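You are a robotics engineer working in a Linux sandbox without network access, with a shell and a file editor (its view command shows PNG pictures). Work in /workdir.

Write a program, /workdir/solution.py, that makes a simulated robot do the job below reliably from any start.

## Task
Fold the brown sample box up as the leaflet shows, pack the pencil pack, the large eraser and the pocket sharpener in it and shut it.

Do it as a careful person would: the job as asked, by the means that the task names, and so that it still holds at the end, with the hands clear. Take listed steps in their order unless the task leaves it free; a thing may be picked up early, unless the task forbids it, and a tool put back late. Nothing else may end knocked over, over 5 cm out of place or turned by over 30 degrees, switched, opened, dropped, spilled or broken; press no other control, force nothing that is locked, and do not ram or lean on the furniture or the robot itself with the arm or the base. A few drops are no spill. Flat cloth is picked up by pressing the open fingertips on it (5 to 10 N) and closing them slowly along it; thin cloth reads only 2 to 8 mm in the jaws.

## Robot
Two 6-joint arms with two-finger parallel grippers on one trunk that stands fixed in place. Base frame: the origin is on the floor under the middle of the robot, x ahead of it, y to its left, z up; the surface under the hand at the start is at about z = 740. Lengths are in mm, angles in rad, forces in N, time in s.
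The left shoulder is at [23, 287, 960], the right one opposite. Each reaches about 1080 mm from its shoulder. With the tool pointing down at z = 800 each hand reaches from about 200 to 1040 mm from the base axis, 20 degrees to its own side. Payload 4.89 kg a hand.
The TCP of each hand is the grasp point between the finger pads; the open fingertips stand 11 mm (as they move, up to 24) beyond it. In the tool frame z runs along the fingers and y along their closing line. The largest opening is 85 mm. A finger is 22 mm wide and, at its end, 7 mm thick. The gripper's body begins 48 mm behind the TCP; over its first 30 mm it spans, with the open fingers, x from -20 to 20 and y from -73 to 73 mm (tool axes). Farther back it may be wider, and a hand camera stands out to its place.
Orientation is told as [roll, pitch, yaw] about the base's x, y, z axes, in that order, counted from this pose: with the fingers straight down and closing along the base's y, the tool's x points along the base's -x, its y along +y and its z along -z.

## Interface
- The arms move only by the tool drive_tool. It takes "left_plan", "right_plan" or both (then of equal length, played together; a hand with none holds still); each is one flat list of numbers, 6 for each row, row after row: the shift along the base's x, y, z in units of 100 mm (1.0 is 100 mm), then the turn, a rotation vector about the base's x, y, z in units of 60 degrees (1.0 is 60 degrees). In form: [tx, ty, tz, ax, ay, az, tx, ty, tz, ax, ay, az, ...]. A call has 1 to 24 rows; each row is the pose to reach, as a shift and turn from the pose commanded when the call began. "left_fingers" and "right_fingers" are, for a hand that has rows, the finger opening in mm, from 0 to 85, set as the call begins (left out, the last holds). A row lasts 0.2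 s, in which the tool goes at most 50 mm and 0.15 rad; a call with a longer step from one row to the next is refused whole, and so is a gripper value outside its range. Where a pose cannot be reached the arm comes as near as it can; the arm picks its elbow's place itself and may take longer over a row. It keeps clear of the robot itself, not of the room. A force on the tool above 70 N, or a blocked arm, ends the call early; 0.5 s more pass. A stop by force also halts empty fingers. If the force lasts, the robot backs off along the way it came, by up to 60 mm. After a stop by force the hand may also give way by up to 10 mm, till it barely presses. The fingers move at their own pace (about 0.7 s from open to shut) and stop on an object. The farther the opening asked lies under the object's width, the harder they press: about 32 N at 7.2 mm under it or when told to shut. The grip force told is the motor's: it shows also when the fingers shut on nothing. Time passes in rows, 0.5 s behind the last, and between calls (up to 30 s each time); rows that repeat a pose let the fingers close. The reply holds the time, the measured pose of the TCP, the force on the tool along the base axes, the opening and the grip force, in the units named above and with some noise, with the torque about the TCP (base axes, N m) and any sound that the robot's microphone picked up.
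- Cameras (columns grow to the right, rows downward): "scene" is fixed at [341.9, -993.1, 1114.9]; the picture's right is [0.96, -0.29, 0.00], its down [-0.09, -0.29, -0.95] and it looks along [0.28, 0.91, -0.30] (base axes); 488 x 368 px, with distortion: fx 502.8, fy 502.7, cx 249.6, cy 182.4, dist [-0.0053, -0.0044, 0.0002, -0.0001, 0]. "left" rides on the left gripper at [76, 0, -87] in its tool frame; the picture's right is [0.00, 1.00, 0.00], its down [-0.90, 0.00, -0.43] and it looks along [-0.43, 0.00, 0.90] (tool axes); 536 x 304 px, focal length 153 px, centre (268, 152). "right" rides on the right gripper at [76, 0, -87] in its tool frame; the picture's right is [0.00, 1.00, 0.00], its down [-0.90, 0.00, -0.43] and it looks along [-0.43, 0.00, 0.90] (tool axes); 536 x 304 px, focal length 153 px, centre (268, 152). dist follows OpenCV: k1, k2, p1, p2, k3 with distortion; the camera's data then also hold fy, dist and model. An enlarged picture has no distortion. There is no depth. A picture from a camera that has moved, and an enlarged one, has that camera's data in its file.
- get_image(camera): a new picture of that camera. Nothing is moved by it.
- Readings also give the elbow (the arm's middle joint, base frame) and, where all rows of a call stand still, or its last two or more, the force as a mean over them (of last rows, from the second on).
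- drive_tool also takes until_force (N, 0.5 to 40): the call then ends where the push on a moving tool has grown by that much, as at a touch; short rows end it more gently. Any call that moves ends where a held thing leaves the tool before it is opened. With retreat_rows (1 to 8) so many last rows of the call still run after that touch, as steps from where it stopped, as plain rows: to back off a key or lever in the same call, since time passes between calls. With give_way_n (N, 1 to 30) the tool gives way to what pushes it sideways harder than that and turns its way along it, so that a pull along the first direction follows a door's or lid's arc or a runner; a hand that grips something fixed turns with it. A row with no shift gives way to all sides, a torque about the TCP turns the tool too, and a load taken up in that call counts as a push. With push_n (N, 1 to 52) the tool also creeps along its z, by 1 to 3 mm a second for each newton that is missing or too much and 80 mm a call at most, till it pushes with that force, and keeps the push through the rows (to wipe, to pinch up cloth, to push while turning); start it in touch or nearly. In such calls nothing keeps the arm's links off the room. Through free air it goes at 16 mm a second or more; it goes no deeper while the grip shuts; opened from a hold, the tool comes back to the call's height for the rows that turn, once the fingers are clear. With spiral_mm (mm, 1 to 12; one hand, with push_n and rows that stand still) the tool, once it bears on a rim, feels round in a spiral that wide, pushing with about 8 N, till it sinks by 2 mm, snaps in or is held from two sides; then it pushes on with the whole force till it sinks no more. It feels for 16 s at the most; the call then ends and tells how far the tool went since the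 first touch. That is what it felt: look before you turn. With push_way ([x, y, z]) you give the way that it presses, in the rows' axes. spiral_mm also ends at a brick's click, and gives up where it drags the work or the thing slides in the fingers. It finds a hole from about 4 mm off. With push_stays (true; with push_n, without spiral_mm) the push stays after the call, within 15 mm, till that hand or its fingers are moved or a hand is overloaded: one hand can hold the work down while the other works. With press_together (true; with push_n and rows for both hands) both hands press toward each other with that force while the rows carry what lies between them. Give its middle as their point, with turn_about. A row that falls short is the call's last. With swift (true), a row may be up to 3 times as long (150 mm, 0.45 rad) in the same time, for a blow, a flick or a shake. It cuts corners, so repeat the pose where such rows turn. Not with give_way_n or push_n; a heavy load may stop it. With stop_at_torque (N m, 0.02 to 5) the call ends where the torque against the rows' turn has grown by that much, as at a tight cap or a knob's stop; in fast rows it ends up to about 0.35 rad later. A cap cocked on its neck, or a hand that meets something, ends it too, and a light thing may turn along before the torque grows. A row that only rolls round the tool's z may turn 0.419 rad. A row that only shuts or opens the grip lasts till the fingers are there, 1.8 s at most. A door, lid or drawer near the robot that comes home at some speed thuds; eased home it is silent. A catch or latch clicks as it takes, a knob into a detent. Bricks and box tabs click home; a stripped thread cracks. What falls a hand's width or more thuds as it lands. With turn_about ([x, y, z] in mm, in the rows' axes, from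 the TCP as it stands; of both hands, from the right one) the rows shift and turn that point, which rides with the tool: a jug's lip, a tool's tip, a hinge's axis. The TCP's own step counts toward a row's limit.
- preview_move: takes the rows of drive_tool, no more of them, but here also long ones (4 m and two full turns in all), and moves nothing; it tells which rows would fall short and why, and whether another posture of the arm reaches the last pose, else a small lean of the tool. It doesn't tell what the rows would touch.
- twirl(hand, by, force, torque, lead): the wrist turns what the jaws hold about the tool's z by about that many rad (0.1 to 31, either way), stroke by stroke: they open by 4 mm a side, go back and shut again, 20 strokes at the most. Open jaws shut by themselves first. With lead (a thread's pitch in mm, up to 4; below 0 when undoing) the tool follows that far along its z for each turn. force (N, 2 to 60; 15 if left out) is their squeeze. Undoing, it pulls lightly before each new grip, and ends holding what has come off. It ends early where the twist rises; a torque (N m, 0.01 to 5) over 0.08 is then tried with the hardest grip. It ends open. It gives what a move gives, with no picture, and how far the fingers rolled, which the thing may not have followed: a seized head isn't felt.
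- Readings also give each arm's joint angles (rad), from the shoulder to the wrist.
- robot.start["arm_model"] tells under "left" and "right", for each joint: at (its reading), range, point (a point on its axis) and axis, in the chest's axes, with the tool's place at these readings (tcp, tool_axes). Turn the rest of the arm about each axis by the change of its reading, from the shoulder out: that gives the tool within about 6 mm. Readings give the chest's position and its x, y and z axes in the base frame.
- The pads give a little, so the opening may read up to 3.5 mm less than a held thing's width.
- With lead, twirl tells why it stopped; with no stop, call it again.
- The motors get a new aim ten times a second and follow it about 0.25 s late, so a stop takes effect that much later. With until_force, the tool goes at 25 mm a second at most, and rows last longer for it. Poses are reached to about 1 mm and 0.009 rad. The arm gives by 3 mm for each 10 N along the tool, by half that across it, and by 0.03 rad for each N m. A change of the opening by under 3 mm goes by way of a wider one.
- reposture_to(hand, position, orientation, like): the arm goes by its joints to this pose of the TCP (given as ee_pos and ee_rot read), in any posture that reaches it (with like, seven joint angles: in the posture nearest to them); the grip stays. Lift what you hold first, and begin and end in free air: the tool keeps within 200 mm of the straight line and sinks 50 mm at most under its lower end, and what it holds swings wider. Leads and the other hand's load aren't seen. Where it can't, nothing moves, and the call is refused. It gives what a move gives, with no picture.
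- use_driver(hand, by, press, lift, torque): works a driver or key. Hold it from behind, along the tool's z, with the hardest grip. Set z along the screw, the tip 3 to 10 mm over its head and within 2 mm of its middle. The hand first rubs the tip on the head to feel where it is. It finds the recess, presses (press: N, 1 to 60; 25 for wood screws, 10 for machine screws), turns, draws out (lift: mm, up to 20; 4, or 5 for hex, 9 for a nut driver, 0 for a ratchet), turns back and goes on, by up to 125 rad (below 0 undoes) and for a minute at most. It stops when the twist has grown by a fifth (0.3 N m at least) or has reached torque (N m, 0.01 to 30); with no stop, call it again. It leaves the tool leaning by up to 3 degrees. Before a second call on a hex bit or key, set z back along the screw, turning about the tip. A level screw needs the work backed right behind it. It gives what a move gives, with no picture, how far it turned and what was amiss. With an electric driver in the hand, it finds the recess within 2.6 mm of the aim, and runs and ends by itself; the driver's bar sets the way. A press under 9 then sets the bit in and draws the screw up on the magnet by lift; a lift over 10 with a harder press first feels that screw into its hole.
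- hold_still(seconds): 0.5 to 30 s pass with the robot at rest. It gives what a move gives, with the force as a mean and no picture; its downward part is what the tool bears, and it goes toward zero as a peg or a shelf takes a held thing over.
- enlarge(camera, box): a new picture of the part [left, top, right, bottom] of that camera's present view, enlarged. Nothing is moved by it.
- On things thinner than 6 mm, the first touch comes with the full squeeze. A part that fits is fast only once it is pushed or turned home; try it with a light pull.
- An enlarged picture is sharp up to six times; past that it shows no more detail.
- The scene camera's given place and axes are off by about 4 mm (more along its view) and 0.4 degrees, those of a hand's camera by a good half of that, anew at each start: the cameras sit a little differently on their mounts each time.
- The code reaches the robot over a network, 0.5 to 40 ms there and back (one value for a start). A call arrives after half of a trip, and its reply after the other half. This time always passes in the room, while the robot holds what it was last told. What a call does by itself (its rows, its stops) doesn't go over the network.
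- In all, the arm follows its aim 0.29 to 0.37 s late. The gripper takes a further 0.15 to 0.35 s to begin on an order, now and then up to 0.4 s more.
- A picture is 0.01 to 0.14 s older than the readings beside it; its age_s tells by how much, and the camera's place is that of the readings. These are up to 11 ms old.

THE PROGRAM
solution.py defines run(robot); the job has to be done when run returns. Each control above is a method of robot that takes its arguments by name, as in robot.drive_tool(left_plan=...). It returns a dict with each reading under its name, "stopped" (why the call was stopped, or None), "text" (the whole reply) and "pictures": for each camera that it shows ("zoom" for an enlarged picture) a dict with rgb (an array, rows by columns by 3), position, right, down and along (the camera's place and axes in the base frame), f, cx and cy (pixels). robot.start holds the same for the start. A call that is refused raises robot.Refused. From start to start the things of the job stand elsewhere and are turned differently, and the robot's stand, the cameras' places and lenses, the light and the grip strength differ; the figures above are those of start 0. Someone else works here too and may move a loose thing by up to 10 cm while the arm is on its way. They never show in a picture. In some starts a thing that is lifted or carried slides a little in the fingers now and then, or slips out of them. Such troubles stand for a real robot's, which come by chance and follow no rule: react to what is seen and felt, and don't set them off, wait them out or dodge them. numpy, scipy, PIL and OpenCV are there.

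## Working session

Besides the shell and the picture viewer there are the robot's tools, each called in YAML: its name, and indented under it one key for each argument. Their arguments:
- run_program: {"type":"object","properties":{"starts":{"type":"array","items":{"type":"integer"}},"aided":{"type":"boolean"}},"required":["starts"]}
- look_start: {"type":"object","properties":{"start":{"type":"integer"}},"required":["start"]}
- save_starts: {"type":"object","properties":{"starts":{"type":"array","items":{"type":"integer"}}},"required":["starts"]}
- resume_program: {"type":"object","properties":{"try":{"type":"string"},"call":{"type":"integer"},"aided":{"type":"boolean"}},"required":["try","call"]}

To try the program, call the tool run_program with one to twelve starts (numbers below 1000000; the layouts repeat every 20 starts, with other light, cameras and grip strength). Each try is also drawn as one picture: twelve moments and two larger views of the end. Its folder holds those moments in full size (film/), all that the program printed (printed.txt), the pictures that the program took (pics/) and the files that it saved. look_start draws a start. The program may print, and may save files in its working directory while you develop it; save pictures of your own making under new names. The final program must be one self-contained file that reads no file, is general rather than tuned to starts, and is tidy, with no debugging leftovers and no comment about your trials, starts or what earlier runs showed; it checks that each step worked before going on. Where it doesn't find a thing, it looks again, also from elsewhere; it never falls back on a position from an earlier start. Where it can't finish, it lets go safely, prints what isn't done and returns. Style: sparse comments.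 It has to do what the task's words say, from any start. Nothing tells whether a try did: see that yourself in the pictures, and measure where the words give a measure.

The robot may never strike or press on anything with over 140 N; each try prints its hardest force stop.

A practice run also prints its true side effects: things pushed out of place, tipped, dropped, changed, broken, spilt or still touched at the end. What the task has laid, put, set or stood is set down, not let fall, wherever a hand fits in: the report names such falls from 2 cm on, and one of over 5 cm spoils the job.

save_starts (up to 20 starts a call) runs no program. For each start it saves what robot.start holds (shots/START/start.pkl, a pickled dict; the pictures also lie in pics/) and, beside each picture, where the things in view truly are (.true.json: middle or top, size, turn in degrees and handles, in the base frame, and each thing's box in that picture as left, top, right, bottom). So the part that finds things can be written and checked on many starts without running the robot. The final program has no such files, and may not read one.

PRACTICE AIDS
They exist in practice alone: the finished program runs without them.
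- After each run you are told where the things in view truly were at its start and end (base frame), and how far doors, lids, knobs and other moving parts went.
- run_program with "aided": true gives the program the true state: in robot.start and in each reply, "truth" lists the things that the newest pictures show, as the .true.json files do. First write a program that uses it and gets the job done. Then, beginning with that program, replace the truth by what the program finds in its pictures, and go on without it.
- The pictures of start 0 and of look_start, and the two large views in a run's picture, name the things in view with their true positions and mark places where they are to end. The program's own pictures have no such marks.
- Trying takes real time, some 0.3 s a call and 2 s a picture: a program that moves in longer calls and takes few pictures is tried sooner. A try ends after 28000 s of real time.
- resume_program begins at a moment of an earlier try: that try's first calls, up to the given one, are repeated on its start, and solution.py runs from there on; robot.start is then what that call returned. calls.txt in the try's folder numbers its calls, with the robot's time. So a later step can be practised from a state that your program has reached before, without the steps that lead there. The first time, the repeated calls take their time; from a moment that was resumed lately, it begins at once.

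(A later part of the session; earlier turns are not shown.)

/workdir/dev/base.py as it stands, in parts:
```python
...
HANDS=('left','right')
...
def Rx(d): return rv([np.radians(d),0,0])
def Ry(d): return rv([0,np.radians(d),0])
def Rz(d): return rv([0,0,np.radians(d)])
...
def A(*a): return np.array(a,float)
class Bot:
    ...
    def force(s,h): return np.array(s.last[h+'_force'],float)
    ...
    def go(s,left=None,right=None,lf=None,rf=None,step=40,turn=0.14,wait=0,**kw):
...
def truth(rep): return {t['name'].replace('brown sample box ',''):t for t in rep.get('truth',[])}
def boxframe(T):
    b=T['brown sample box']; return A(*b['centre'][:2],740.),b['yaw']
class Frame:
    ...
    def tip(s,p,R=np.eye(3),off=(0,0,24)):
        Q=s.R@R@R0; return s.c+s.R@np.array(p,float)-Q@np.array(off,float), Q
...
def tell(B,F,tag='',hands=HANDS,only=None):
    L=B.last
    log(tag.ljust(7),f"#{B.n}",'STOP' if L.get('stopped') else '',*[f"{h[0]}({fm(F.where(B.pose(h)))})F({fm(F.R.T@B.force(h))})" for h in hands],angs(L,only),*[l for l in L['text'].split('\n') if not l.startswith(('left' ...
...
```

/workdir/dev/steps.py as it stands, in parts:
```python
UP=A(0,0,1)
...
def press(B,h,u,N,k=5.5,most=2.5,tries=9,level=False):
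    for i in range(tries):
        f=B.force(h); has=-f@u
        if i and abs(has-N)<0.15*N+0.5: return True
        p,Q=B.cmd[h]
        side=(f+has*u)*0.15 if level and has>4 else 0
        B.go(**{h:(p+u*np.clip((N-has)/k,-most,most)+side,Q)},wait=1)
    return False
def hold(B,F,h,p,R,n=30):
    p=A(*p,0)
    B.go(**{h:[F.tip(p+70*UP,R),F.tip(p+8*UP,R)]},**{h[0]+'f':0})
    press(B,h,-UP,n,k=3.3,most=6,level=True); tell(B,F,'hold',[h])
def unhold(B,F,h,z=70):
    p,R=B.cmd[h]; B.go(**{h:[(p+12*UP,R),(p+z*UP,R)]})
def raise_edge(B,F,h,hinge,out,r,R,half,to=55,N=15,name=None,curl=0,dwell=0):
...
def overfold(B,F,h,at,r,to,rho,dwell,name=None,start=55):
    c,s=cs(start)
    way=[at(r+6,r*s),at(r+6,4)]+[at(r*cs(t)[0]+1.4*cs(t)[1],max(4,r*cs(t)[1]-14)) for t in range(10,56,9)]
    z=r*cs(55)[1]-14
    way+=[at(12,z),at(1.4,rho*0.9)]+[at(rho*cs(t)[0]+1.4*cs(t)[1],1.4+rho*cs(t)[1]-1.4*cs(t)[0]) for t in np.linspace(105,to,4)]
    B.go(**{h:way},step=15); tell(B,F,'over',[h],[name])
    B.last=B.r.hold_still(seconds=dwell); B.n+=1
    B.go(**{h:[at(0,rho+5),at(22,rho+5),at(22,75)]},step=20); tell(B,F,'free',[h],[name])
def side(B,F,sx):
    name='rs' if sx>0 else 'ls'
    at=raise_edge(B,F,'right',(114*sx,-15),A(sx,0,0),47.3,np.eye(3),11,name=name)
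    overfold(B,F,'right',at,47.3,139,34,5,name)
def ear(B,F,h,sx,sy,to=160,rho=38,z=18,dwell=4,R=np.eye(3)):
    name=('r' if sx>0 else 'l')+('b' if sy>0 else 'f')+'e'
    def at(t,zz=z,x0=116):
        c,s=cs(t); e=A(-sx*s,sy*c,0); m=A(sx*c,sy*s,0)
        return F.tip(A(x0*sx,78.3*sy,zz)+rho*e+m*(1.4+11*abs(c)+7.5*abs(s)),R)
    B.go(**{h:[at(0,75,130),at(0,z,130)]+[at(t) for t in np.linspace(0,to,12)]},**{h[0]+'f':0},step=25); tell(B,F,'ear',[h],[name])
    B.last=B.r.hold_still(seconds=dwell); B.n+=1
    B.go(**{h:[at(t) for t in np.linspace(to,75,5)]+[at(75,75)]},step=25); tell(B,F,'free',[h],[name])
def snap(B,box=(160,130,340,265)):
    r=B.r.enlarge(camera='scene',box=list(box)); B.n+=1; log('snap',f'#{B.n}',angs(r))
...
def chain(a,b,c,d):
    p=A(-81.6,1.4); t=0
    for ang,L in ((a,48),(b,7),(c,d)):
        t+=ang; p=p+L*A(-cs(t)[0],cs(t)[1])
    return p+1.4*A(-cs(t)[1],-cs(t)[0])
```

```bash
cd /workdir && for r in 008 009 010; do echo == $r; cut -c1-170 runs/${r}_start5/log.txt 2>/dev/null | head -32; done
```

```text
== 008
hold    #3  l(-20.8,8.8,3.2)F(-7.1,4.3,27.8) r(177.2,-11.4,29.5)F(-0.0,0.1,-0.5) B582,-106,741/-2/0 
edge    #6  l(-20.6,8.8,3.1)F(-9.8,4.5,36.4) r(172.6,-9.7,1.5)F(15.2,0.6,-0.3) B582,-106,741/-2/0 rs=2
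arc     #7  r(157.0,-9.9,36.2)F(9.1,0.4,3.6) B582,-106,741/-2/0 rs=49
rel     #8  r(174.3,-9.5,31.6)F(-0.3,-0.5,0.4) B582,-106,741/-2/0 rs=20
x125    #10  r(136.9,-10.3,18.9)F(2.9,0.5,3.3) B582,-106,741/-2/0 rs=77
   free [38.0] [38.0]
x116    #12  r(127.3,-10.0,25.4)F(3.8,0.4,1.1) B582,-106,741/-2/0 rs=89
   free [44.3] [44.2]
x106    #14  r(117.4,-10.9,29.0)F(4.9,-0.7,-1.2) B582,-106,741/-2/0 rs=108
   free [54.1] [54.1]
x98     #16  r(109.5,-11.1,26.0)F(5.8,-0.3,0.6) B582,-106,741/-2/0 rs=125
   free [63.3] [63.3]
x90     #18  r(103.4,-10.0,24.1)F(8.2,0.1,2.5) B582,-106,741/-2/0 rbe=-4 rfe=-4 rs=136
   free [70.3] [70.3]
x84     #20  r(101.0,-10.5,21.6)F(13.6,-0.8,5.6) B582,-106,741/-2/0 rbe=-16 rfe=-16 rs=142
   free [76.1] [76.1]
x84     #24  r(99.7,-10.4,20.8)F(10.3,-0.2,5.8) B582,-106,741/-2/0 rbe=-24 rfe=-24 rs=145
   free [85.9] [85.9]
x80     #26  r(98.9,-10.2,18.6)F(18.6,0.4,10.0) B582,-106,741/-2/0 rbe=-31 rfe=-32 rs=148
   free [86.8] [86.8]
[86.7]
[86.7]
[86.7]
== 009
x116 w0 #1  r(127.1,-9.7,26.5)F(2.7,0.3,-0.6) B582,-106,741/-2/0 rs=89
    [88.7] free [43.8]
x116 w0 #3  r(127.1,-10.4,26.5)F(2.5,-1.5,0.2) B582,-106,741/-2/0 rs=89
    [88.9] free [46.3]
x116 w3 #5  r(127.0,-10.3,26.8)F(2.8,0.5,1.2) B582,-106,741/-2/0 rs=89
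    [89.0] free [50.4]
x116 w10 #7  r(127.1,-11.9,25.0)F(2.6,-1.0,0.8) B582,-106,741/-2/0 rs=89
    [88.8] free [51.3]
x116 w25 #9  r(127.7,-10.6,26.2)F(1.8,0.1,-0.5) B582,-106,741/-2/0 rs=88
    [88.3] free [51.3]
x96 w0  #11  r(108.7,-10.8,26.8)F(4.7,0.4,0.2) B582,-106,741/-2/0 rs=126
    [125.5] free [62.7]
x96 w5  #13  r(107.4,-9.6,28.2)F(3.0,0.6,1.6) B582,-106,741/-2/0 rs=126
    [125.6] free [73.0]
x96 w15 #15  r(108.4,-9.4,26.9)F(3.8,0.0,1.1) B582,-106,741/-2/0 rs=126
    [125.6] free [74.4]
== 010
hold    #2  l(14.6,31.0,3.7)F(-5.5,2.1,17.6) B582,-106,741/-2/0 
snap #3 B582,-106,741/-2/0 
edge    #6  r(172.6,-15.5,1.6)F(12.9,1.1,0.2) B582,-106,741/-2/0 rs=2
arc     #7  r(152.8,-15.6,40.0)F(8.9,-0.5,5.0) B582,-106,741/-2/0 rs=55
over    #8  r(100.8,-14.9,27.1)F(6.4,-0.5,1.5) B582,-106,741/-2/0 rbe=-1 rfe=-1 rs=135
free    #10  r(144.8,-16.0,75.3)F(0.9,0.9,-1.0) B582,-106,741/-2/0 rbe=-1 rfe=-1 rs=79
edge    #14  r(-172.0,-14.5,-0.7)F(-8.3,-1.1,3.2) B583,-106,741/-2/0 ls=-0 rbe=-1 rfe=-1 rs=79
arc     #15  r(-152.2,-14.1,36.8)F(-8.1,-3.0,4.1) B584,-106,741/-2/0 ls=53 rbe=-1 rfe=-1 rs=79
over    #16  r(-100.3,-14.7,25.4)F(-4.6,0.7,3.9) B585,-106,741/-2/0 lbe=-1 lfe=-1 ls=135 rbe=-1 rfe=-1 rs=79
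free    #18  r(-145.6,-14.6,74.4)F(-0.0,0.5,0.0) B585,-106,741/-2/0 lbe=-1 lfe=-1 ls=78 rbe=-1 rfe=-1 rs=79
snap #19 B585,-106,741/-2/0 lbe=-1 lfe=-1 ls=78 rbe=-1 rfe=-1 rs=79
ear     #20  r(-88.0,-47.1,18.3)F(-0.8,-0.1,0.8) B585,-106,741/-2/0 lbe=-1 lfe=158 ls=74 rbe=-1 rfe=-1 rs=79
free    #22  r(-81.4,-98.8,73.6)F(0.2,-1.6,-0.6) B585,-106,741/-2/0 lbe=-1 lfe=91 ls=74 rbe=-1 rfe=-1 rs=79
ear     #24  r(90.4,-47.7,18.3)F(0.1,-0.2,0.3) B585,-107,741/-2/0 lbe=-1 lfe=91 ls=74 rbe=-1 rfe=153 rs=74
free    #26  r(82.1,-98.1,75.2)F(-0.9,-0.1,0.1) B585,-107,741/-2/0 lbe=-1 lfe=91 ls=74 rbe=-1 rfe=89 rs=74
snap #28 B585,-107,741/-2/0 lbe=-1 lfe=91 ls=74 rbe=-1 rfe=89 rs=74
```

```bash
cd /workdir && python3 - <<'EOF'
s=open('dev/steps.py').read()
s=s.replace("""def side(B,F,sx):
    name='rs' if sx>0 else 'ls'
    at=raise_edge(B,F,'right',(114*sx,-15),A(sx,0,0),47.3,np.eye(3),11,name=name)
    overfold(B,F,'right',at,47.3,139,34,5,name)""","""def side(B,F,h,sx,y=0):
    name='rs' if sx>0 else 'ls'
    at=raise_edge(B,F,h,(114*sx,y),A(sx,0,0),47.3,np.eye(3),11,name=name)
    overfold(B,F,h,at,47.3,156,34,6,name)""")
open('dev/steps.py','w').write(s)
EOF
cat > dev/e16.py <<'EOF'
def refr(B):
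    r=B.r.enlarge(camera='scene',box=[160,130,340,265]); B.n+=1; T=truth(r)
    p=T['lid']['pivot'] if 'lid' in T else None
    return Frame(*boxframe(T))
def run(robot):
    B=Bot(robot); T=truth(robot.start); c,yaw=boxframe(T); F=Frame(c,yaw)
    O=['fw','wt','iw']
    hold(B,F,'right',(0,-15),Rx(35),35); snap(B)
    side(B,F,'left',1,15)
    B.go(left=[F.tip((140,150,90)),F.tip((-177,150,90))])
    side(B,F,'left',-1,15); F=refr(B)
    ear(B,F,'left',-1,1)
    ear(B,F,'left',1,1)
    B.go(left=F.tip((0,200,120)))
    unhold(B,F,'right'); B.go(right=F.tip((0,-200,120))); F=refr(B)
    hold(B,F,'left',(0,35),Rx(-35),25)
    for sx in (-1,1):
        ear(B,F,'right',sx,-1)
        B.go(right=[F.tip((160*sx,-100,75)),F.tip((150*sx,-40,70)),F.tip((150*sx,-40,25)),F.tip((125*sx,-40,25))],wait=5); tell(B,F,'side',['right'],O)
        B.go(right=[F.tip((150*sx,-40,25)),F.tip((150*sx,-40,70)),F.tip((150*sx,-150,80))]); tell(B,F,'side',['right'],O)
    h='right'
    B.go(right=F.tip((0,-230,90),Rz(90)))
    unhold(B,F,'left'); F=refr(B)
    R=Rx(-48); at=lambda z: F.tip((0,-133,z),R,(0,6.3,24))
    B.go(left=[at(90),at(8)]); press(B,'left',-UP,35,k=3.3,most=5,level=True); tell(B,F,'hold',['left'],O)
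    R=Rz(90)
    at=raise_edge(B,F,h,(0,-136.5),A(0,-1,0),44.5,R,11,to=55,N=15,name='iw',dwell=10)
    B.go(right=[at(52,37),at(52,3)],step=20); tell(B,F,'rel',[h],O)
    unhold(B,F,'left',90); F=refr(B); hold(B,F,'left',(0,55),Rx(-40),25)
    fin=lambda y,z: F.tip((0,y-11,z),R)
    for a,b,c in ((0,3,25),(0,8,36),(10,11,42),(24,12,44),(34,12,44)):
        y,z=chain(a,b,c,44.5); B.go(right=fin(y+1,max(3,z-14)),step=8); tell(B,F,f'{a},{b},{c}',[h],O)
    def fin(y,z,lean,corner): return F.tip((0,y,z),Rx(-lean)@Rz(90),(-11*corner,0,24))
    for a,b,c,d,lean,corner,dz in ((50,12,42,36,0,1,0),(68,12,42,40,0,1,0),(84,11,42,42,0,1,0),(86,11,60,39,10,1,1),(84,11,80,36,22,1,1.5),(83,12,98,36,32,1,2),(85,22,105,36,38,1,2),
                                (87,38,102,24,35,-1,3),(88,50,102,32,28,-1,2),(89,58,103,40,20,-1,1)):
        y,z=chain(a,b,c,d); B.go(right=fin(y,z-dz,lean,corner),step=8); tell(B,F,f'{a},{b},{c}',[h],O)
        if np.linalg.norm(B.force(h))>35: return
    snap(B)
    for k in range(8):
        y-=3; B.go(right=fin(y,z-dz+0.2*k,lean,corner),wait=2); tell(B,F,f'{y:.0f}',[h],O)
        if np.linalg.norm(B.force(h))>30: break
    robot.get_image(camera='left')
EOF
cat dev/base.py dev/steps.py dev/e16.py > solution.py
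```

```text
(no output)
```

run_program:
  starts: [5]
  aided: true

```text
start 5: the program ran to its end; ended at 181 s after 97 calls; force stops 0; side effects: sample box is still touched; sample box inner is still touched; picture: runs/027_start5/film.png
truly, at the start (base frame, mm): brown sample box middle [582.0, -106.0, 741.0], turned -2.0 degrees; pencil pack middle [663.0, -465.0, 748.0], turned 130.0 degrees; brown sample box inside top [582.0, -104.0, 743.0], turned -2.0 degrees; large eraser middle [676.0, 293.0, 748.0], turned -175.0 degrees; pocket sharpener middle [885.0, 298.0, 749.0], turned 27.0 degrees; brown sample box lid flap middle [592.0, 196.0, 741.0], turned to 0.0 degrees (shut 90.0, open 0.0); brown sample box lid middle [588.0, 100.0, 741.0], turned to 0.0 degrees (shut 90.0, open 0.0); brown sample box right lid wing middle [716.0, 99.0, 741.0], turned to 0.0 degrees (shut 90.0, open 0.0); brown sample box back wall middle [585.0, 0.0, 741.0], turned to -0.0 degrees (shut 90.0, open 0.0); brown sample box left lid wing middle [461.0, 108.0, 741.0], turned to 0.0 degrees (shut 90.0, open 0.0); brown sample box inner wall middle [576.0, -266.0, 741.0], turned to -0.0 degrees (shut 90.0, open 0.0); brown sample box right back ear middle [723.0, -5.0, 741.0], turned to 0.0 degrees (shut 90.0, open 0.0); brown sample box right front ear middle [716.0, -218.0, 741.0], turned to -0.0 degrees (shut 90.0, open 0.0); brown sample box wall top middle [577.0, -239.0, 741.0], turned to -0.0 degrees (shut 90.0, open 0.0); brown sample box front wall middle [578.0, -211.0, 741.0], turned to -0.0 degrees (shut 90.0, open 0.0); brown sample box right side middle [720.0, -110.0, 741.0], turned to 0.0 degrees (shut 90.0, open 0.0)
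truly, at the end (base frame, mm): brown sample box middle [584.0, -111.0, 743.0], turned -3.0 degrees; pencil pack middle [663.0, -465.0, 748.0], turned 130.0 degrees; brown sample box inside top [584.0, -109.0, 744.0], turned -3.0 degrees; large eraser middle [676.0, 293.0, 748.0], turned -175.0 degrees; pocket sharpener middle [885.0, 298.0, 749.0], turned 27.0 degrees; brown sample box inner wall middle [580.0, -186.0, 772.0], turned to 121.5 degrees (shut 90.0, open 0.0); brown sample box front wall middle [580.0, -192.0, 768.0], turned to 90.6 degrees (shut 90.0, open 0.0); brown sample box wall top middle [580.0, -188.0, 794.0], turned to 57.9 degrees (shut 90.0, open 0.0); brown sample box back wall middle [589.0, -5.0, 741.0], turned to 0.9 degrees (shut 90.0, open 0.0); brown sample box right back ear middle [676.0, -37.0, 766.0], turned to 90.8 degrees (shut 90.0, open 0.0); brown sample box left front ear middle [495.0, -184.0, 769.0], turned to 90.0 degrees (shut 90.0, open 0.0); brown sample box left back ear middle [500.0, -29.0, 766.0], turned to 91.5 degrees (shut 90.0, open 0.0); brown sample box left side middle [469.0, -105.0, 767.0], turned to 87.9 degrees (shut 90.0, open 0.0); brown sample box right side middle [699.0, -116.0, 767.0], turned to 87.9 degrees (shut 90.0, open 0.0); brown sample box lid middle [594.0, 95.0, 741.0], turned to -0.1 degrees (shut 90.0, open 0.0); brown sample box right lid wing middle [722.0, 92.0, 742.0], turned to 0.0 degrees (shut 90.0, open 0.0)
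truly, parts that move: brown sample box lid flap turns from 90 (shut) to 0 (open) degrees: 0 at the start, 0 to 0 on the way, 0 at the end; brown sample box lid turns from 90 (shut) to 0 (open) degrees: 0 at the start, -0.2 to 0 on the way, -0.1 at the end; brown sample box right lid wing turns from 90 (shut) to 0 (open) degrees: 0 at the start, 0 to 0 on the way, 0 at the end; brown sample box back wall turns from 90 (shut) to 0 (open) degrees: -0 at the start, -0 to 1 on the way, 0.9 at the end; brown sample box left lid wing turns from 90 (shut) to 0 (open) degrees: 0 at the start, 0 to 0 on the way, 0 at the end; brown sample box inner wall turns from 90 (shut) to 0 (open) degrees: -0 at the start, -0 to 124.7 on the way, 121.5 at the end; brown sample box right back ear turns from 90 (shut) to 0 (open) degrees: 0 at the start, -20.2 to 157.1 on the way, 90.8 at the end; brown sample box right front ear turns from 90 (shut) to 0 (open) degrees: -0 at the start, -20.2 to 156.7 on the way, 90 at the end
```

```bash
cd /workdir; dev/L 170
```

```text
hold    #4  r(0.0,-13.5,3.9)F(-4.7,0.6,31.4) B582,-106,741/-2/0 
snap #5 B582,-106,741/-2/0 
table   #6  l(177.6,14.9,0.0)F(0.4,0.2,0.3) B582,-106,741/-2/0 rs=0
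edge    #9  l(172.7,15.5,0.1)F(12.5,-0.8,0.8) B582,-106,741/-2/0 rs=0
arc     #10  l(152.2,16.1,39.9)F(9.6,0.2,5.8) B582,-106,741/-2/0 rs=56
over    #11  l(99.1,15.4,24.4)F(8.8,1.4,9.2) B582,-106,741/-2/0 rbe=-9 rfe=-9 rs=140
free    #13  l(148.2,15.0,75.3)F(-0.3,-0.4,-0.7) B582,-106,741/-2/0 rbe=-6 rfe=-6 rs=84
table   #16  l(-177.8,14.3,0.3)F(0.5,0.1,-0.2) B582,-106,741/-2/0 ls=0 rbe=-6 rfe=-6 rs=84
edge    #21  l(-171.1,14.6,-0.6)F(-14.5,0.6,3.2) B584,-106,741/-2/0 ls=-0 rbe=-6 rfe=-6 rs=84
arc     #22  l(-149.9,14.4,38.3)F(-8.4,0.8,6.3) B584,-106,741/-2/0 ls=56 rbe=-6 rfe=-6 rs=84
over    #23  l(-98.6,15.1,21.3)F(-11.3,3.7,14.2) B584,-106,741/-2/0 lbe=-13 lfe=-13 ls=142 rbe=-6 rfe=-6 rs=84
free    #25  l(-146.1,14.5,74.0)F(0.3,0.6,-0.1) B585,-106,741/-2/0 lbe=-11 lfe=-11 ls=85 rbe=-6 rfe=-6 rs=84
ear     #27  l(-90.2,47.5,17.6)F(1.1,0.4,-0.1) B585,-106,741/-2/0 lbe=158 lfe=-11 ls=81 rbe=-6 rfe=-6 rs=84
free    #29  l(-82.1,98.4,74.7)F(-0.2,0.5,-0.7) B584,-106,741/-2/0 lbe=92 lfe=-11 ls=80 rfe=-6 rs=84
ear     #31  l(89.2,47.5,17.6)F(-0.1,0.3,0.7) B584,-106,741/-2/0 lbe=92 lfe=-11 ls=80 rbe=157 rfe=-6 rs=79
free    #33  l(82.5,98.7,75.9)F(0.3,-0.1,-0.6) B584,-106,741/-2/0 lbe=92 lfe=-11 ls=80 rbe=91 rfe=-6 rs=79
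hold    #41  l(-0.5,36.4,3.8)F(-1.6,1.4,22.3) B584,-107,741/-2/0 lbe=92 lfe=-11 ls=80 rbe=91 rfe=-6 rs=79
ear     #42  r(-90.3,-46.6,18.6)F(0.8,-0.5,-0.1) B584,-107,741/-2/0 lbe=92 lfe=160 ls=80 rbe=91 rfe=-6 rs=79
free    #44  r(-83.6,-100.8,73.8)F(-0.5,0.2,-0.2) B584,-107,741/-2/0 lbe=92 lfe=93 ls=80 rbe=91 rfe=-6 rs=79
side    #45  r(-125.7,-38.9,24.3)F(0.7,-0.6,-0.3) B584,-107,741/-2/0 fw=0 iw=-0 lbe=92 lfe=93 ls=90 rbe=91 rfe=-6 rs=79 wt=-0
side    #46  r(-149.4,-150.6,81.7)F(0.0,-0.1,-0.2) B584,-107,741/-2/0 fw=0 iw=-0 lbe=92 lfe=93 ls=86 rbe=91 rfe=-6 rs=79 wt=-0
ear     #48  r(89.4,-47.9,17.8)F(-0.3,-0.4,0.3) B584,-107,741/-2/0 lbe=92 lfe=93 ls=86 rbe=91 rfe=157 rs=81
free    #50  r(82.7,-99.1,75.4)F(-0.6,-0.0,-0.1) B584,-107,741/-2/0 lbe=92 lfe=93 ls=86 rbe=91 rfe=91 rs=79
side    #51  r(126.6,-39.8,25.1)F(5.7,0.2,1.0) B584,-107,741/-2/0 fw=-0 iw=0 lbe=92 lfe=93 ls=86 rbe=91 rfe=91 rs=92 wt=0
side    #52  r(150.2,-148.7,79.7)F(0.3,0.2,0.2) B584,-107,741/-2/0 fw=-0 iw=0 lbe=92 lfe=93 ls=86 rbe=91 rfe=91 rs=84 wt=0
hold    #61  l(-0.6,-137.3,6.6)F(-3.6,2.3,30.8) B584,-107,741/-2/0 fw=-0 iw=0 lbe=92 lfe=93 ls=86 rbe=91 rfe=91 rs=84 wt=1
table   #62  r(0.7,-196.4,-0.2)F(-0.9,1.7,2.1) B584,-107,741/-2/0 iw=0 lbe=92 lfe=93 ls=86 rbe=91 rfe=91 rs=84 wt=1
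edge    #65  r(0.4,-193.5,0.0)F(0.2,-14.9,2.1) B584,-107,741/-2/0 iw=-0 lbe=92 lfe=93 ls=86 rbe=91 rfe=91 rs=84 wt=1
arc     #66  r(0.9,-174.3,37.1)F(-1.9,-12.2,9.7) B584,-106,741/-2/0 iw=44 lbe=92 lfe=93 ls=86 rbe=91 rfe=91 rs=84 wt=11
rel     #67  r(0.6,-200.2,3.7)F(-0.2,-0.1,-0.2) B584,-106,741/-2/0 fw=-0 iw=19 lbe=92 lfe=93 ls=86 rbe=91 rfe=91 rs=84 wt=2
hold    #72  l(1.3,54.5,5.1)F(-4.4,0.6,20.9) B584,-107,741/-2/0 iw=19 lbe=92 lfe=93 ls=86 rbe=91 rfe=91 rs=84 wt=1
0,3,25  #73  r(0.1,-189.9,8.3)F(-0.2,-9.8,1.7) B585,-106,741/-2/0 fw=-0 iw=23 lbe=92 lfe=93 ls=86 rbe=91 rfe=91 rs=84 wt=1
0,8,36  #74  r(0.5,-182.7,20.6)F(0.6,-7.1,2.1) B585,-106,741/-2/0 fw=-0 iw=34 lbe=92 lfe=93 ls=86 rbe=91 rfe=91 rs=84 wt=7
10,11,42 #75  r(0.1,-169.4,38.3)F(0.0,-6.4,1.7) B585,-106,741/-2/0 fw=7 iw=43 lbe=92 lfe=93 ls=86 rbe=91 rfe=91 rs=84 wt=12
24,12,44 #76  r(0.0,-151.1,55.1)F(0.4,-3.8,0.1) B585,-106,741/-2/0 fw=19 iw=49 lbe=92 lfe=93 ls=86 rbe=91 rfe=91 rs=84 wt=13
34,12,44 #77  r(0.2,-138.9,64.6)F(0.5,-3.6,0.7) B585,-106,741/-2/0 fw=29 iw=50 lbe=92 lfe=93 ls=86 rbe=91 rfe=91 rs=84 wt=13
50,12,42 #78  r(0.2,-119.9,79.4)F(1.2,-2.9,-0.2) B585,-106,741/-2/0 fw=52 iw=41 lbe=92 lfe=93 ls=86 rbe=91 rfe=91 rs=84 wt=9
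68,12,42 #79  r(-0.5,-92.2,87.3)F(0.4,-1.5,0.7) B585,-106,741/-2/0 fw=73 iw=37 lbe=92 lfe=93 ls=86 rbe=91 rfe=91 rs=84 wt=8
84,11,42 #80  r(-0.0,-67.7,85.6)F(0.1,-2.5,1.2) B585,-106,741/-2/0 fw=89 iw=37 lbe=92 lfe=93 ls=86 rbe=91 rfe=91 rs=84 wt=7
86,11,60 #81  r(0.5,-59.6,75.4)F(1.1,-0.6,4.9) B585,-106,741/-2/0 fw=91 iw=50 lbe=92 lfe=93 ls=86 rbe=91 rfe=92 rs=84 wt=12
84,11,80 #82  r(0.6,-59.2,66.5)F(-0.7,0.9,6.6) B585,-106,741/-2/0 fw=90 iw=67 lbe=92 lfe=93 ls=86 rbe=91 rfe=91 rs=84 wt=13
83,12,98 #83  r(-0.3,-59.8,55.3)F(1.7,-0.1,5.3) B585,-106,741/-2/0 fw=89 iw=92 lbe=92 lfe=93 ls=86 rbe=91 rfe=91 rs=84 wt=13
85,22,105 #84  r(0.3,-59.8,44.3)F(-1.5,-0.2,4.0) B585,-106,741/-2/0 fw=90 iw=112 lbe=92 lfe=93 ls=86 rbe=91 rfe=91 rs=84 wt=12
87,38,102 #85  r(1.0,-52.2,33.8)F(1.2,1.0,12.6) B585,-106,741/-2/0 fw=90 iw=120 lbe=92 lfe=91 ls=86 rbe=91 rfe=90 rs=84 wt=12
88,50,102 #86  r(1.1,-48.5,26.1)F(1.5,6.4,15.6) B585,-106,741/-2/0 fw=90 iw=121 lbe=92 lfe=90 ls=86 rbe=91 rfe=90 rs=85 wt=19
89,58,103 #87  r(1.3,-48.0,18.2)F(1.4,8.8,14.6) B585,-106,741/-2/0 fw=90 iw=121 lbe=92 lfe=90 ls=86 rbe=91 rfe=90 rs=86 wt=30
snap #88 B585,-106,741/-2/0 fw=90 iw=121 lbe=92 lfe=90 ls=86 rbe=91 rfe=90 rs=86 wt=30
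-65     #89  r(0.6,-52.1,13.6)F(2.2,6.1,3.3) B585,-106,741/-2/0 fw=90 iw=124 lbe=92 lfe=90 ls=87 rbe=91 rfe=90 rs=87 wt=35
-68     #90  r(0.4,-54.4,12.3)F(1.5,7.9,0.4) B585,-107,741/-2/0 fw=90 iw=125 lbe=92 lfe=90 ls=87 rbe=91 rfe=90 rs=87 wt=38
-71     #91  r(0.2,-57.6,11.5)F(2.2,7.5,-0.9) B585,-107,741/-2/0 fw=90 iw=125 lbe=92 lfe=90 ls=87 rbe=91 rfe=90 rs=87 wt=42
-74     #92  r(-0.5,-60.7,11.0)F(1.4,8.0,-2.3) B585,-108,741/-3/0 fw=90 iw=124 lbe=92 lfe=90 ls=88 rbe=91 rfe=90 rs=88 wt=46
-77     #93  r(-0.4,-63.2,11.2)F(-0.0,9.4,-3.4) B585,-108,742/-3/0 fw=91 iw=124 lbe=92 lfe=90 ls=88 rbe=91 rfe=90 rs=88 wt=50
-80     #94  r(-0.5,-65.6,11.5)F(-0.4,8.8,-4.4) B585,-109,742/-3/1 bw=1 fw=91 iw=123 lbe=92 lfe=90 ls=88 rbe=91 rfe=90 rs=88 wt=55
-83     #95  r(-0.4,-66.8,11.4)F(-0.5,12.8,-4.1) B585,-109,743/-3/1 bw=1 fw=91 iw=122 lbe=92 lfe=90 ls=88 rbe=91 rfe=90 rs=88 wt=57
-86     #96  r(-1.1,-68.4,11.7)F(0.8,16.8,-3.2) B584,-111,743/-3/1 bw=1 fw=91 iw=122 lbe=92 lfe=90 ls=88 rbe=91 rfe=90 rs=88 wt=58
```

```bash
cd /workdir
cat > dev/e17.py <<'EOF'
def run(robot):
    B=Bot(robot); T=truth(robot.start); c,yaw=boxframe(T); F=Frame(c,yaw); h='right'
    O=['fw','wt','iw']
    def fin(y,z,lean,corner): return F.tip((0,y,z),Rx(-lean)@Rz(90),(-11*corner,0,24))
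    B.go(right=[fin(-74,14,12,-1),fin(-76,9,6,-1)],step=3,wait=1); tell(B,F,'in',HANDS,O)
    press(B,h,F.R@A(0,-1,0),10,k=3); tell(B,F,'in',HANDS,O)
    p,Q=B.cmd[h]; B.go(right=(p-UP*5,Q),step=2,wait=1); tell(B,F,'down',HANDS,O)
    press(B,h,-UP,22,k=3.3,most=4); tell(B,F,'floor',HANDS,O)
    unhold(B,F,'left'); tell(B,F,'free',HANDS,O)
    R=Ry(-12)@Rx(-25)
    at=lambda z: F.tip((-85,-76,z),R)
    B.go(left=[F.tip((-85,0,90),R),at(75),at(60)]); tell(B,F,'above',HANDS,O)
    for z in range(56,38,-2):
        B.go(left=at(z),wait=1); tell(B,F,f'z{z}',HANDS,O)
        if B.force('left')[2]>40: break
    B.go(left=[at(75),F.tip((-40,40,90),Rx(-30))]); tell(B,F,'up',HANDS,O)
    p,Q=B.cmd[h]; B.go(right=[(p+UP*8+F.R@A(0,4,0),Q),(p+UP*80+F.R@A(0,10,0),Q),F.tip((0,-200,120))],step=15); tell(B,F,'free',HANDS,O)
    robot.get_image(camera='left'); snap(B)
EOF
cat dev/base.py dev/steps.py dev/e17.py > solution.py
```

```text
(no output)
```

resume_program:
  try: "runs/027_start5"
  call: 92
  aided: true

```text
start 5: the program ran to its end; ended at 202 s after 21 calls; force stops 0; side effects: none; picture: runs/028_start5/film.png
truly, at the start (base frame, mm): brown sample box middle [582.0, -106.0, 741.0], turned -2.0 degrees; pencil pack middle [663.0, -465.0, 748.0], turned 130.0 degrees; brown sample box inside top [582.0, -104.0, 743.0], turned -2.0 degrees; large eraser middle [676.0, 293.0, 748.0], turned -175.0 degrees; pocket sharpener middle [885.0, 298.0, 749.0], turned 27.0 degrees; brown sample box lid flap middle [592.0, 196.0, 741.0], turned to 0.0 degrees (shut 90.0, open 0.0); brown sample box lid middle [588.0, 100.0, 741.0], turned to 0.0 degrees (shut 90.0, open 0.0); brown sample box right lid wing middle [716.0, 99.0, 741.0],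 turned to 0.0 degrees (shut 90.0, open 0.0); brown sample box back wall middle [585.0, 0.0, 741.0], turned to -0.0 degrees (shut 90.0, open 0.0); brown sample box left lid wing middle [461.0, 108.0, 741.0], turned to 0.0 degrees (shut 90.0, open 0.0); brown sample box inner wall middle [576.0, -266.0, 741.0], turned to -0.0 degrees (shut 90.0, open 0.0); brown sample box right back ear middle [723.0, -5.0, 741.0], turned to 0.0 degrees (shut 90.0, open 0.0); brown sample box right front ear middle [716.0, -218.0, 741.0], turned to -0.0 degrees (shut 90.0, open 0.0); brown sample box wall top middle [577.0, -239.0, 741.0], turned to -0.0 degrees (shut 90.0, open 0.0); brown sample box front wall middle [578.0, -211.0, 741.0], turned to -0.0 degrees (shut 90.0, open 0.0); brown sample box right side middle [720.0, -110.0, 741.0], turned to 0.0 degrees (shut 90.0, open 0.0)
truly, at the end (base frame, mm): brown sample box middle [583.0, -139.0, 742.0], turned -3.0 degrees; pencil pack middle [663.0, -465.0, 748.0], turned 130.0 degrees; brown sample box inside top [583.0, -137.0, 743.0], turned -3.0 degrees; large eraser middle [676.0, 293.0, 748.0], turned -175.0 degrees; pocket sharpener middle [885.0, 298.0, 749.0], turned 27.0 degrees; brown sample box left front ear middle [492.0, -213.0, 768.0], turned to 88.5 degrees (shut 90.0, open 0.0); brown sample box left side middle [467.0, -133.0, 766.0], turned to 85.7 degrees (shut 90.0, open 0.0); brown sample box inner wall middle [578.0, -226.0, 793.0], turned to 73.2 degrees (shut 90.0, open 0.0); brown sample box wall top middle [577.0, -249.0, 783.0], turned to 39.0 degrees (shut 90.0, open 0.0); brown sample box left back ear middle [498.0, -57.0, 767.0], turned to 91.5 degrees (shut 90.0, open 0.0); brown sample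 box front wall middle [578.0, -235.0, 761.0], turned to 52.3 degrees (shut 90.0, open 0.0); brown sample box back wall middle [588.0, -33.0, 742.0], turned to -0.0 degrees (shut 90.0, open 0.0); brown sample box right side middle [699.0, -145.0, 766.0], turned to 84.2 degrees (shut 90.0, open 0.0); brown sample box right back ear middle [676.0, -65.0, 768.0], turned to 90.4 degrees (shut 90.0, open 0.0); brown sample box left lid wing middle [466.0, 77.0, 742.0], turned to 0.0 degrees (shut 90.0, open 0.0); brown sample box lid middle [593.0, 67.0, 741.0], turned to 0.0 degrees (shut 90.0, open 0.0)
truly, parts that move: brown sample box lid flap turns from 90 (shut) to 0 (open) degrees: 0 at the start, 0 to 0 on the way, 0 at the end; brown sample box lid turns from 90 (shut) to 0 (open) degrees: 0 at the start, -0.1 to 0 on the way, 0 at the end; brown sample box right lid wing turns from 90 (shut) to 0 (open) degrees: 0 at the start, 0 to 0 on the way, 0 at the end; brown sample box back wall turns from 90 (shut) to 0 (open) degrees: -0 at the start, -0 to 0.2 on the way, -0 at the end; brown sample box left lid wing turns from 90 (shut) to 0 (open) degrees: 0 at the start, 0 to 0 on the way, 0 at the end; brown sample box inner wall turns from 90 (shut) to 0 (open) degrees: -0 at the start, -0 to 124.8 on the way, 73.2 at the end; brown sample box right back ear turns from 90 (shut) to 0 (open) degrees: 0 at the start, -20.8 to 156.8 on the way, 90.4 at the end; brown sample box right front ear turns from 90 (shut) to 0 (open) degrees: -0 at the start, -20.8 to 156.7 on the way, 88 at the end
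```

```bash
cd /workdir; dev/L 220
```

```text
in      #1  l(0.8,54.0,5.1)F(-0.5,-6.9,17.3) r(0.4,-63.4,11.3)F(0.9,9.6,3.1) B585,-109,741/-3/0 fw=91 iw=123 lbe=92 lfe=90 ls=88 rbe=91 rfe=90 rs=88 wt=56
in      #2  l(0.8,54.0,5.1)F(-0.7,-7.6,18.8) r(0.4,-63.6,11.1)F(-0.6,9.0,5.3) B585,-109,741/-3/0 fw=91 iw=121 lbe=92 lfe=90 ls=88 rbe=91 rfe=90 rs=88 wt=58
down    #3  l(0.8,54.0,5.1)F(-0.0,-7.5,17.6) r(1.0,-63.7,6.6)F(0.9,9.6,5.0) B585,-109,741/-3/0 fw=91 iw=121 lbe=92 lfe=90 ls=88 rbe=91 rfe=90 rs=88 wt=59
floor   #6  l(0.8,54.0,5.1)F(1.1,-7.1,18.4) r(1.2,-63.6,3.5)F(-5.6,6.4,22.6) B585,-109,741/-3/0 fw=91 iw=120 lbe=92 lfe=90 ls=88 rbe=91 rfe=90 rs=88 wt=59
free    #7  l(-1.2,58.1,65.5)F(0.7,0.0,-0.3) r(1.3,-63.7,3.5)F(-6.1,5.9,22.5) B585,-109,741/-3/0 fw=91 iw=120 lbe=92 lfe=90 ls=88 rbe=91 rfe=90 rs=88 wt=59
above   #8  l(-86.4,-74.9,55.2)F(0.9,0.1,-0.5) r(1.3,-63.8,3.5)F(-5.4,6.6,22.9) B585,-109,741/-3/0 fw=91 iw=120 lbe=92 lfe=90 ls=88 rbe=91 rfe=90 rs=88 wt=59
z56     #9  l(-86.2,-75.3,54.6)F(-0.4,1.1,5.4) r(1.5,-63.8,3.4)F(-4.9,5.6,22.9) B585,-109,741/-3/0 fw=91 iw=120 lbe=92 lfe=90 ls=88 rbe=91 rfe=90 rs=88 wt=59
z54     #10  l(-86.2,-75.3,54.3)F(-3.2,1.1,8.2) r(1.5,-63.9,3.4)F(-4.8,4.7,23.0) B585,-109,741/-3/0 fw=91 iw=120 lbe=92 lfe=90 ls=88 rbe=91 rfe=90 rs=88 wt=59
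z52     #11  l(-86.0,-75.4,53.9)F(-2.4,1.7,12.2) r(1.5,-64.0,3.4)F(-4.0,5.1,22.3) B585,-109,741/-3/0 fw=91 iw=120 lbe=92 lfe=90 ls=88 rbe=91 rfe=90 rs=88 wt=60
z50     #12  l(-85.9,-75.3,53.7)F(-2.4,2.2,17.4) r(1.6,-64.0,3.4)F(-3.8,3.7,23.2) B585,-109,741/-3/0 fw=90 iw=119 lbe=92 lfe=90 ls=88 rbe=91 rfe=90 rs=88 wt=60
z48     #13  l(-85.9,-75.4,53.6)F(-2.4,5.1,20.8) r(1.7,-64.0,3.4)F(-3.5,4.8,22.9) B585,-109,741/-3/0 fw=90 iw=119 lbe=92 lfe=90 ls=88 rbe=91 rfe=90 rs=88 wt=61
z46     #14  l(-85.8,-75.6,53.5)F(-2.0,5.8,23.2) r(1.7,-64.0,3.4)F(-3.3,4.3,22.3) B585,-109,741/-3/0 fw=90 iw=118 lbe=92 lfe=90 ls=88 rbe=91 rfe=90 rs=88 wt=62
z44     #15  l(-85.9,-75.8,53.2)F(-3.8,4.8,26.1) r(1.8,-64.1,3.4)F(-2.4,4.4,21.8) B585,-109,741/-3/0 fw=90 iw=116 lbe=92 lfe=90 ls=88 rbe=91 rfe=90 rs=88 wt=64
z42     #16  l(-85.5,-75.5,52.5)F(-1.8,4.3,28.6) r(1.8,-64.1,3.4)F(-2.7,3.8,21.6) B585,-109,741/-3/0 fw=90 iw=112 lbe=92 lfe=90 ls=88 rbe=91 rfe=90 rs=88 wt=68
z40     #17  l(-85.6,-75.3,51.7)F(-2.5,1.5,32.3) r(1.8,-64.2,3.4)F(-3.0,4.2,21.3) B585,-109,741/-3/0 fw=90 iw=104 lbe=92 lfe=90 ls=89 rbe=91 rfe=90 rs=89 wt=77
up      #18  l(-86.0,-75.1,64.0)F(0.2,0.3,0.3) r(1.9,-64.4,3.5)F(-4.0,4.0,22.7) B585,-109,741/-3/0 fw=90 iw=104 lbe=92 lfe=90 ls=89 rbe=91 rfe=90 rs=89 wt=76
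free    #19  l(-85.6,-75.2,64.1)F(-0.5,0.7,0.0) r(0.9,-202.1,120.3)F(0.3,0.8,0.0) B583,-139,742/-3/0 fw=52 iw=73 lbe=92 lfe=88 ls=86 rbe=90 rfe=88 rs=84 wt=39
snap #20 B583,-139,742/-3/0 fw=52 iw=73 lbe=92 lfe=88 ls=86 rbe=90 rfe=88 rs=84 wt=39
```

```bash
cd /workdir && cat > dev/e18.py <<'EOF'
def run(robot):
    B=Bot(robot); T=truth(robot.start); c,yaw=boxframe(T); F=Frame(c,yaw); h='right'
    O=['fw','wt','iw']
    R=Ry(-12)@Rx(-25)
    at=lambda z: F.tip((-85,-76,z),R)
    for h in HANDS:
        p,Q=B.cmd[h]; B.cmd[h]=(p-UP*B.force(h)[2]*(0.4 if h=='left' else 0.3),Q)
    for k in range(8):
        p,Q=B.cmd['left']; B.go(left=(p-2*UP,Q),wait=1); tell(B,F,f'z{k}',HANDS,O)
        if B.force('left')[2]>48: break
    p,Q=B.cmd['left']; B.go(left=(p+40*UP,Q)); tell(B,F,'up',HANDS,O)
    p,Q=B.cmd['left']; B.go(left=(p+F.R@A(-40,60,30),Q)); tell(B,F,'up',HANDS,O)
    h='right'
    p,Q=B.cmd[h]; B.go(right=[(p+UP*8+F.R@A(0,4,0),Q),(p+UP*80+F.R@A(0,10,0),Q),F.tip((0,-200,120))],step=15); tell(B,F,'free',HANDS,O)
    robot.get_image(camera='left'); snap(B)
EOF
cat dev/base.py dev/steps.py dev/e18.py > solution.py
```

```text
(no output)
```

resume_program:
  try: "runs/028_start5"
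  call: 109
  aided: true

```text
start 5: the program ran to its end; ended at 212 s after 13 calls; force stops 1, the hardest at 70 N; side effects: none; picture: runs/029_start5/film.png
truly, at the start (base frame, mm): brown sample box middle [582.0, -106.0, 741.0], turned -2.0 degrees; pencil pack middle [663.0, -465.0, 748.0], turned 130.0 degrees; brown sample box inside top [582.0, -104.0, 743.0], turned -2.0 degrees; large eraser middle [676.0, 293.0, 748.0], turned -175.0 degrees; pocket sharpener middle [885.0, 298.0, 749.0], turned 27.0 degrees; brown sample box lid flap middle [592.0, 196.0, 741.0], turned to 0.0 degrees (shut 90.0, open 0.0); brown sample box lid middle [588.0, 100.0, 741.0], turned to 0.0 degrees (shut 90.0, open 0.0); brown sample box right lid wing middle [716.0, 99.0, 741.0], turned to 0.0 degrees (shut 90.0, open 0.0); brown sample box back wall middle [585.0, 0.0, 741.0], turned to -0.0 degrees (shut 90.0, open 0.0); brown sample box left lid wing middle [461.0, 108.0, 741.0], turned to 0.0 degrees (shut 90.0, open 0.0); brown sample box inner wall middle [576.0, -266.0, 741.0], turned to -0.0 degrees (shut 90.0, open 0.0); brown sample box right back ear middle [723.0, -5.0, 741.0], turned to 0.0 degrees (shut 90.0, open 0.0); brown sample box right front ear middle [716.0, -218.0, 741.0], turned to -0.0 degrees (shut 90.0, open 0.0); brown sample box wall top middle [577.0, -239.0, 741.0], turned to -0.0 degrees (shut 90.0, open 0.0); brown sample box front wall middle [578.0, -211.0, 741.0], turned to -0.0 degrees (shut 90.0, open 0.0); brown sample box right side middle [720.0, -110.0, 741.0], turned to 0.0 degrees (shut 90.0, open 0.0)
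truly, at the end (base frame, mm): brown sample box middle [585.0, -112.0, 741.0], turned -2.0 degrees; pencil pack middle [663.0, -465.0, 748.0], turned 130.0 degrees; brown sample box inside top [585.0, -110.0, 743.0], turned -2.0 degrees; large eraser middle [676.0, 293.0, 748.0], turned -175.0 degrees; pocket sharpener middle [885.0, 298.0, 749.0], turned 27.0 degrees; brown sample box left side middle [470.0, -108.0, 766.0], turned to 88.8 degrees (shut 90.0, open 0.0); brown sample box left back ear middle [500.0, -31.0, 766.0], turned to 91.6 degrees (shut 90.0, open 0.0); brown sample box wall top middle [582.0, -190.0, 790.0], turned to 80.9 degrees (shut 90.0, open 0.0); brown sample box front wall middle [582.0, -193.0, 766.0], turned to 89.5 degrees (shut 90.0, open 0.0); brown sample box inner wall middle [582.0, -186.0, 767.0], turned to 98.1 degrees (shut 90.0, open 0.0); brown sample box back wall middle [589.0, -6.0, 741.0], turned to -0.0 degrees (shut 90.0, open 0.0); brown sample box left lid wing middle [464.0, 102.0, 742.0], turned to 0.0 degrees (shut 90.0, open 0.0); brown sample box right back ear middle [675.0, -37.0, 766.0], turned to 90.6 degrees (shut 90.0, open 0.0); brown sample box right side middle [699.0, -116.0, 766.0], turned to 88.8 degrees (shut 90.0, open 0.0); brown sample box lid middle [592.0, 95.0, 741.0], turned to 0.0 degrees (shut 90.0, open 0.0); brown sample box lid flap middle [596.0, 191.0, 742.0], turned to 0.0 degrees (shut 90.0, open 0.0)
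truly, parts that move: brown sample box lid flap turns from 90 (shut) to 0 (open) degrees: 0 at the start, 0 to 0 on the way, 0 at the end; brown sample box lid turns from 90 (shut) to 0 (open) degrees: 0 at the start, -0.1 to 0 on the way, 0 at the end; brown sample box right lid wing turns from 90 (shut) to 0 (open) degrees: 0 at the start, 0 to 0 on the way, -0 at the end; brown sample box back wall turns from 90 (shut) to 0 (open) degrees: -0 at the start, -0.6 to 0.2 on the way, -0 at the end; brown sample box left lid wing turns from 90 (shut) to 0 (open) degrees: 0 at the start, 0 to 0 on the way, 0 at the end; brown sample box inner wall turns from 90 (shut) to 0 (open) degrees: -0 at the start, -0 to 124.3 on the way, 98.1 at the end; brown sample box right back ear turns from 90 (shut) to 0 (open) degrees: 0 at the start, 0 to 90.6 on the way, 90.6 at the end; brown sample box right front ear turns from 90 (shut) to 0 (open) degrees: -0 at the start, -0 to -0 on the way, -0 at the end
```

```bash
cd /workdir; dev/L 260
```

```text
z0      #1  l(-86.5,-74.6,51.2)F(-3.9,3.2,34.9) r(0.7,-63.4,3.1)F(-2.3,3.6,21.1) B585,-109,741/-3/0 fw=90 iw=100 lbe=92 lfe=90 ls=89 rbe=91 rs=89 wt=80 heard: click, click
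z1      #2 STOP l(-86.6,-71.7,41.9)F(-1.7,2.9,5.0) r(1.7,-63.6,3.8)F(-1.0,-1.0,4.6) B585,-111,742/-2/0 fw=90 iw=99 lbe=92 lfe=90 ls=89 rbe=91 rs=89 wt=80 stops so far: 1, the hardest at 70 N
z2      #3  l(-86.5,-72.0,41.9)F(0.5,-0.2,5.0) r(1.9,-64.4,4.0)F(-0.3,-0.4,2.6) B585,-111,741/-2/0 fw=90 iw=99 lbe=92 lfe=90 ls=89 rbe=91 rs=89 wt=80 stops so far: 1, the hardest at 70 N
z3      #4  l(-86.5,-72.2,41.8)F(-0.5,2.5,11.0) r(1.9,-64.4,4.0)F(0.8,-0.8,1.9) B585,-111,741/-2/0 fw=90 iw=99 lbe=92 lfe=90 ls=89 rbe=91 rs=89 wt=80 stops so far: 1, the hardest at 70 N
z4      #5  l(-86.5,-72.2,41.8)F(-2.0,3.3,14.9) r(1.9,-64.4,4.0)F(0.7,0.2,2.7) B585,-111,742/-2/0 fw=90 iw=99 lbe=92 lfe=90 ls=89 rbe=91 rs=89 wt=80 stops so far: 1, the hardest at 70 N
z5      #6  l(-86.5,-72.4,41.7)F(-2.3,3.4,19.7) r(1.9,-64.4,4.0)F(1.0,-0.8,2.2) B585,-111,742/-2/0 fw=90 iw=99 lbe=92 lfe=90 ls=89 rbe=91 rs=89 wt=80 stops so far: 1, the hardest at 70 N
z6      #7  l(-86.5,-72.5,41.6)F(-2.2,2.9,23.0) r(1.8,-64.4,4.1)F(1.1,-1.1,2.3) B585,-112,742/-2/0 fw=90 iw=99 lbe=92 lfe=90 ls=89 rbe=91 rs=89 wt=80 stops so far: 1, the hardest at 70 N
z7      #8  l(-86.5,-72.7,41.4)F(-2.9,4.7,26.6) r(1.8,-64.3,4.1)F(1.3,-1.3,3.5) B585,-112,742/-2/0 fw=90 iw=99 lbe=92 lfe=90 ls=89 rbe=91 rs=89 wt=82 stops so far: 1, the hardest at 70 N
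up      #9  l(-84.9,-73.9,68.4)F(-0.3,-0.5,0.4) r(1.7,-64.3,3.9)F(-1.3,0.8,3.2) B585,-112,741/-2/0 fw=90 iw=98 lbe=92 lfe=90 ls=89 rbe=91 rs=89 wt=81 stops so far: 1, the hardest at 70 N
up      #10  l(-127.0,-11.8,97.9)F(0.1,0.1,-0.1) r(1.7,-64.3,3.9)F(-0.9,-0.2,2.8) B585,-112,741/-2/0 fw=90 iw=98 lbe=92 lfe=90 ls=89 rbe=91 rs=89 wt=81 stops so far: 1, the hardest at 70 N
free    #11  l(-126.9,-11.8,97.8)F(-0.1,-0.6,-0.1) r(0.6,-201.5,127.3)F(0.0,-0.3,-0.4) B585,-112,741/-2/0 fw=90 iw=98 lbe=92 lfe=90 ls=89 rbe=91 rs=89 wt=81 stops so far: 1, the hardest at 70 N
snap #12 B585,-112,741/-2/0 fw=90 iw=98 lbe=92 ls=89 rbe=91 rs=89 wt=81
```

```bash
cd /workdir
cat > dev/e19.py <<'EOF'
def refr(B):
    r=B.r.enlarge(camera='scene',box=[110,130,340,300]); B.n+=1; T=truth(r)
    return Frame(*boxframe(T))
def run(robot):
    B=Bot(robot); F=refr(B); O=[]
    B.go(left=[F.tip((-127,100,150),Rx(-10)),F.tip((0,400,120))])
    B.go(right=F.tip((0,100,150),Rx(30)))
    hold(B,F,'right',(0,205),Rx(40),35)
    h='left'
    for sx in (1,-1):
        name='rlw' if sx>0 else 'llw'
        B.go(left=F.tip((165*sx,380,90)))
        at=raise_edge(B,F,h,(109.5*sx,225),A(sx,0,0),39.2,np.eye(3),11,name=name)
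        overfold(B,F,h,at,39.2,152,28,6,name)
        B.go(left=F.tip((165*sx,380,90))); F=refr(B)
    at=raise_edge(B,F,h,(0,282.6),A(0,1,0),39.1,Rz(-90),11,name='lf',N=18)
    overfold(B,F,h,at,39.1,118,28,6,'lf')
    B.go(left=F.tip((0,380,90),Rz(-90)))
    unhold(B,F,'right',120); F=refr(B); tell(B,F,'end')
EOF
cat dev/base.py dev/steps.py dev/e19.py > solution.py
```

```text
(no output)
```

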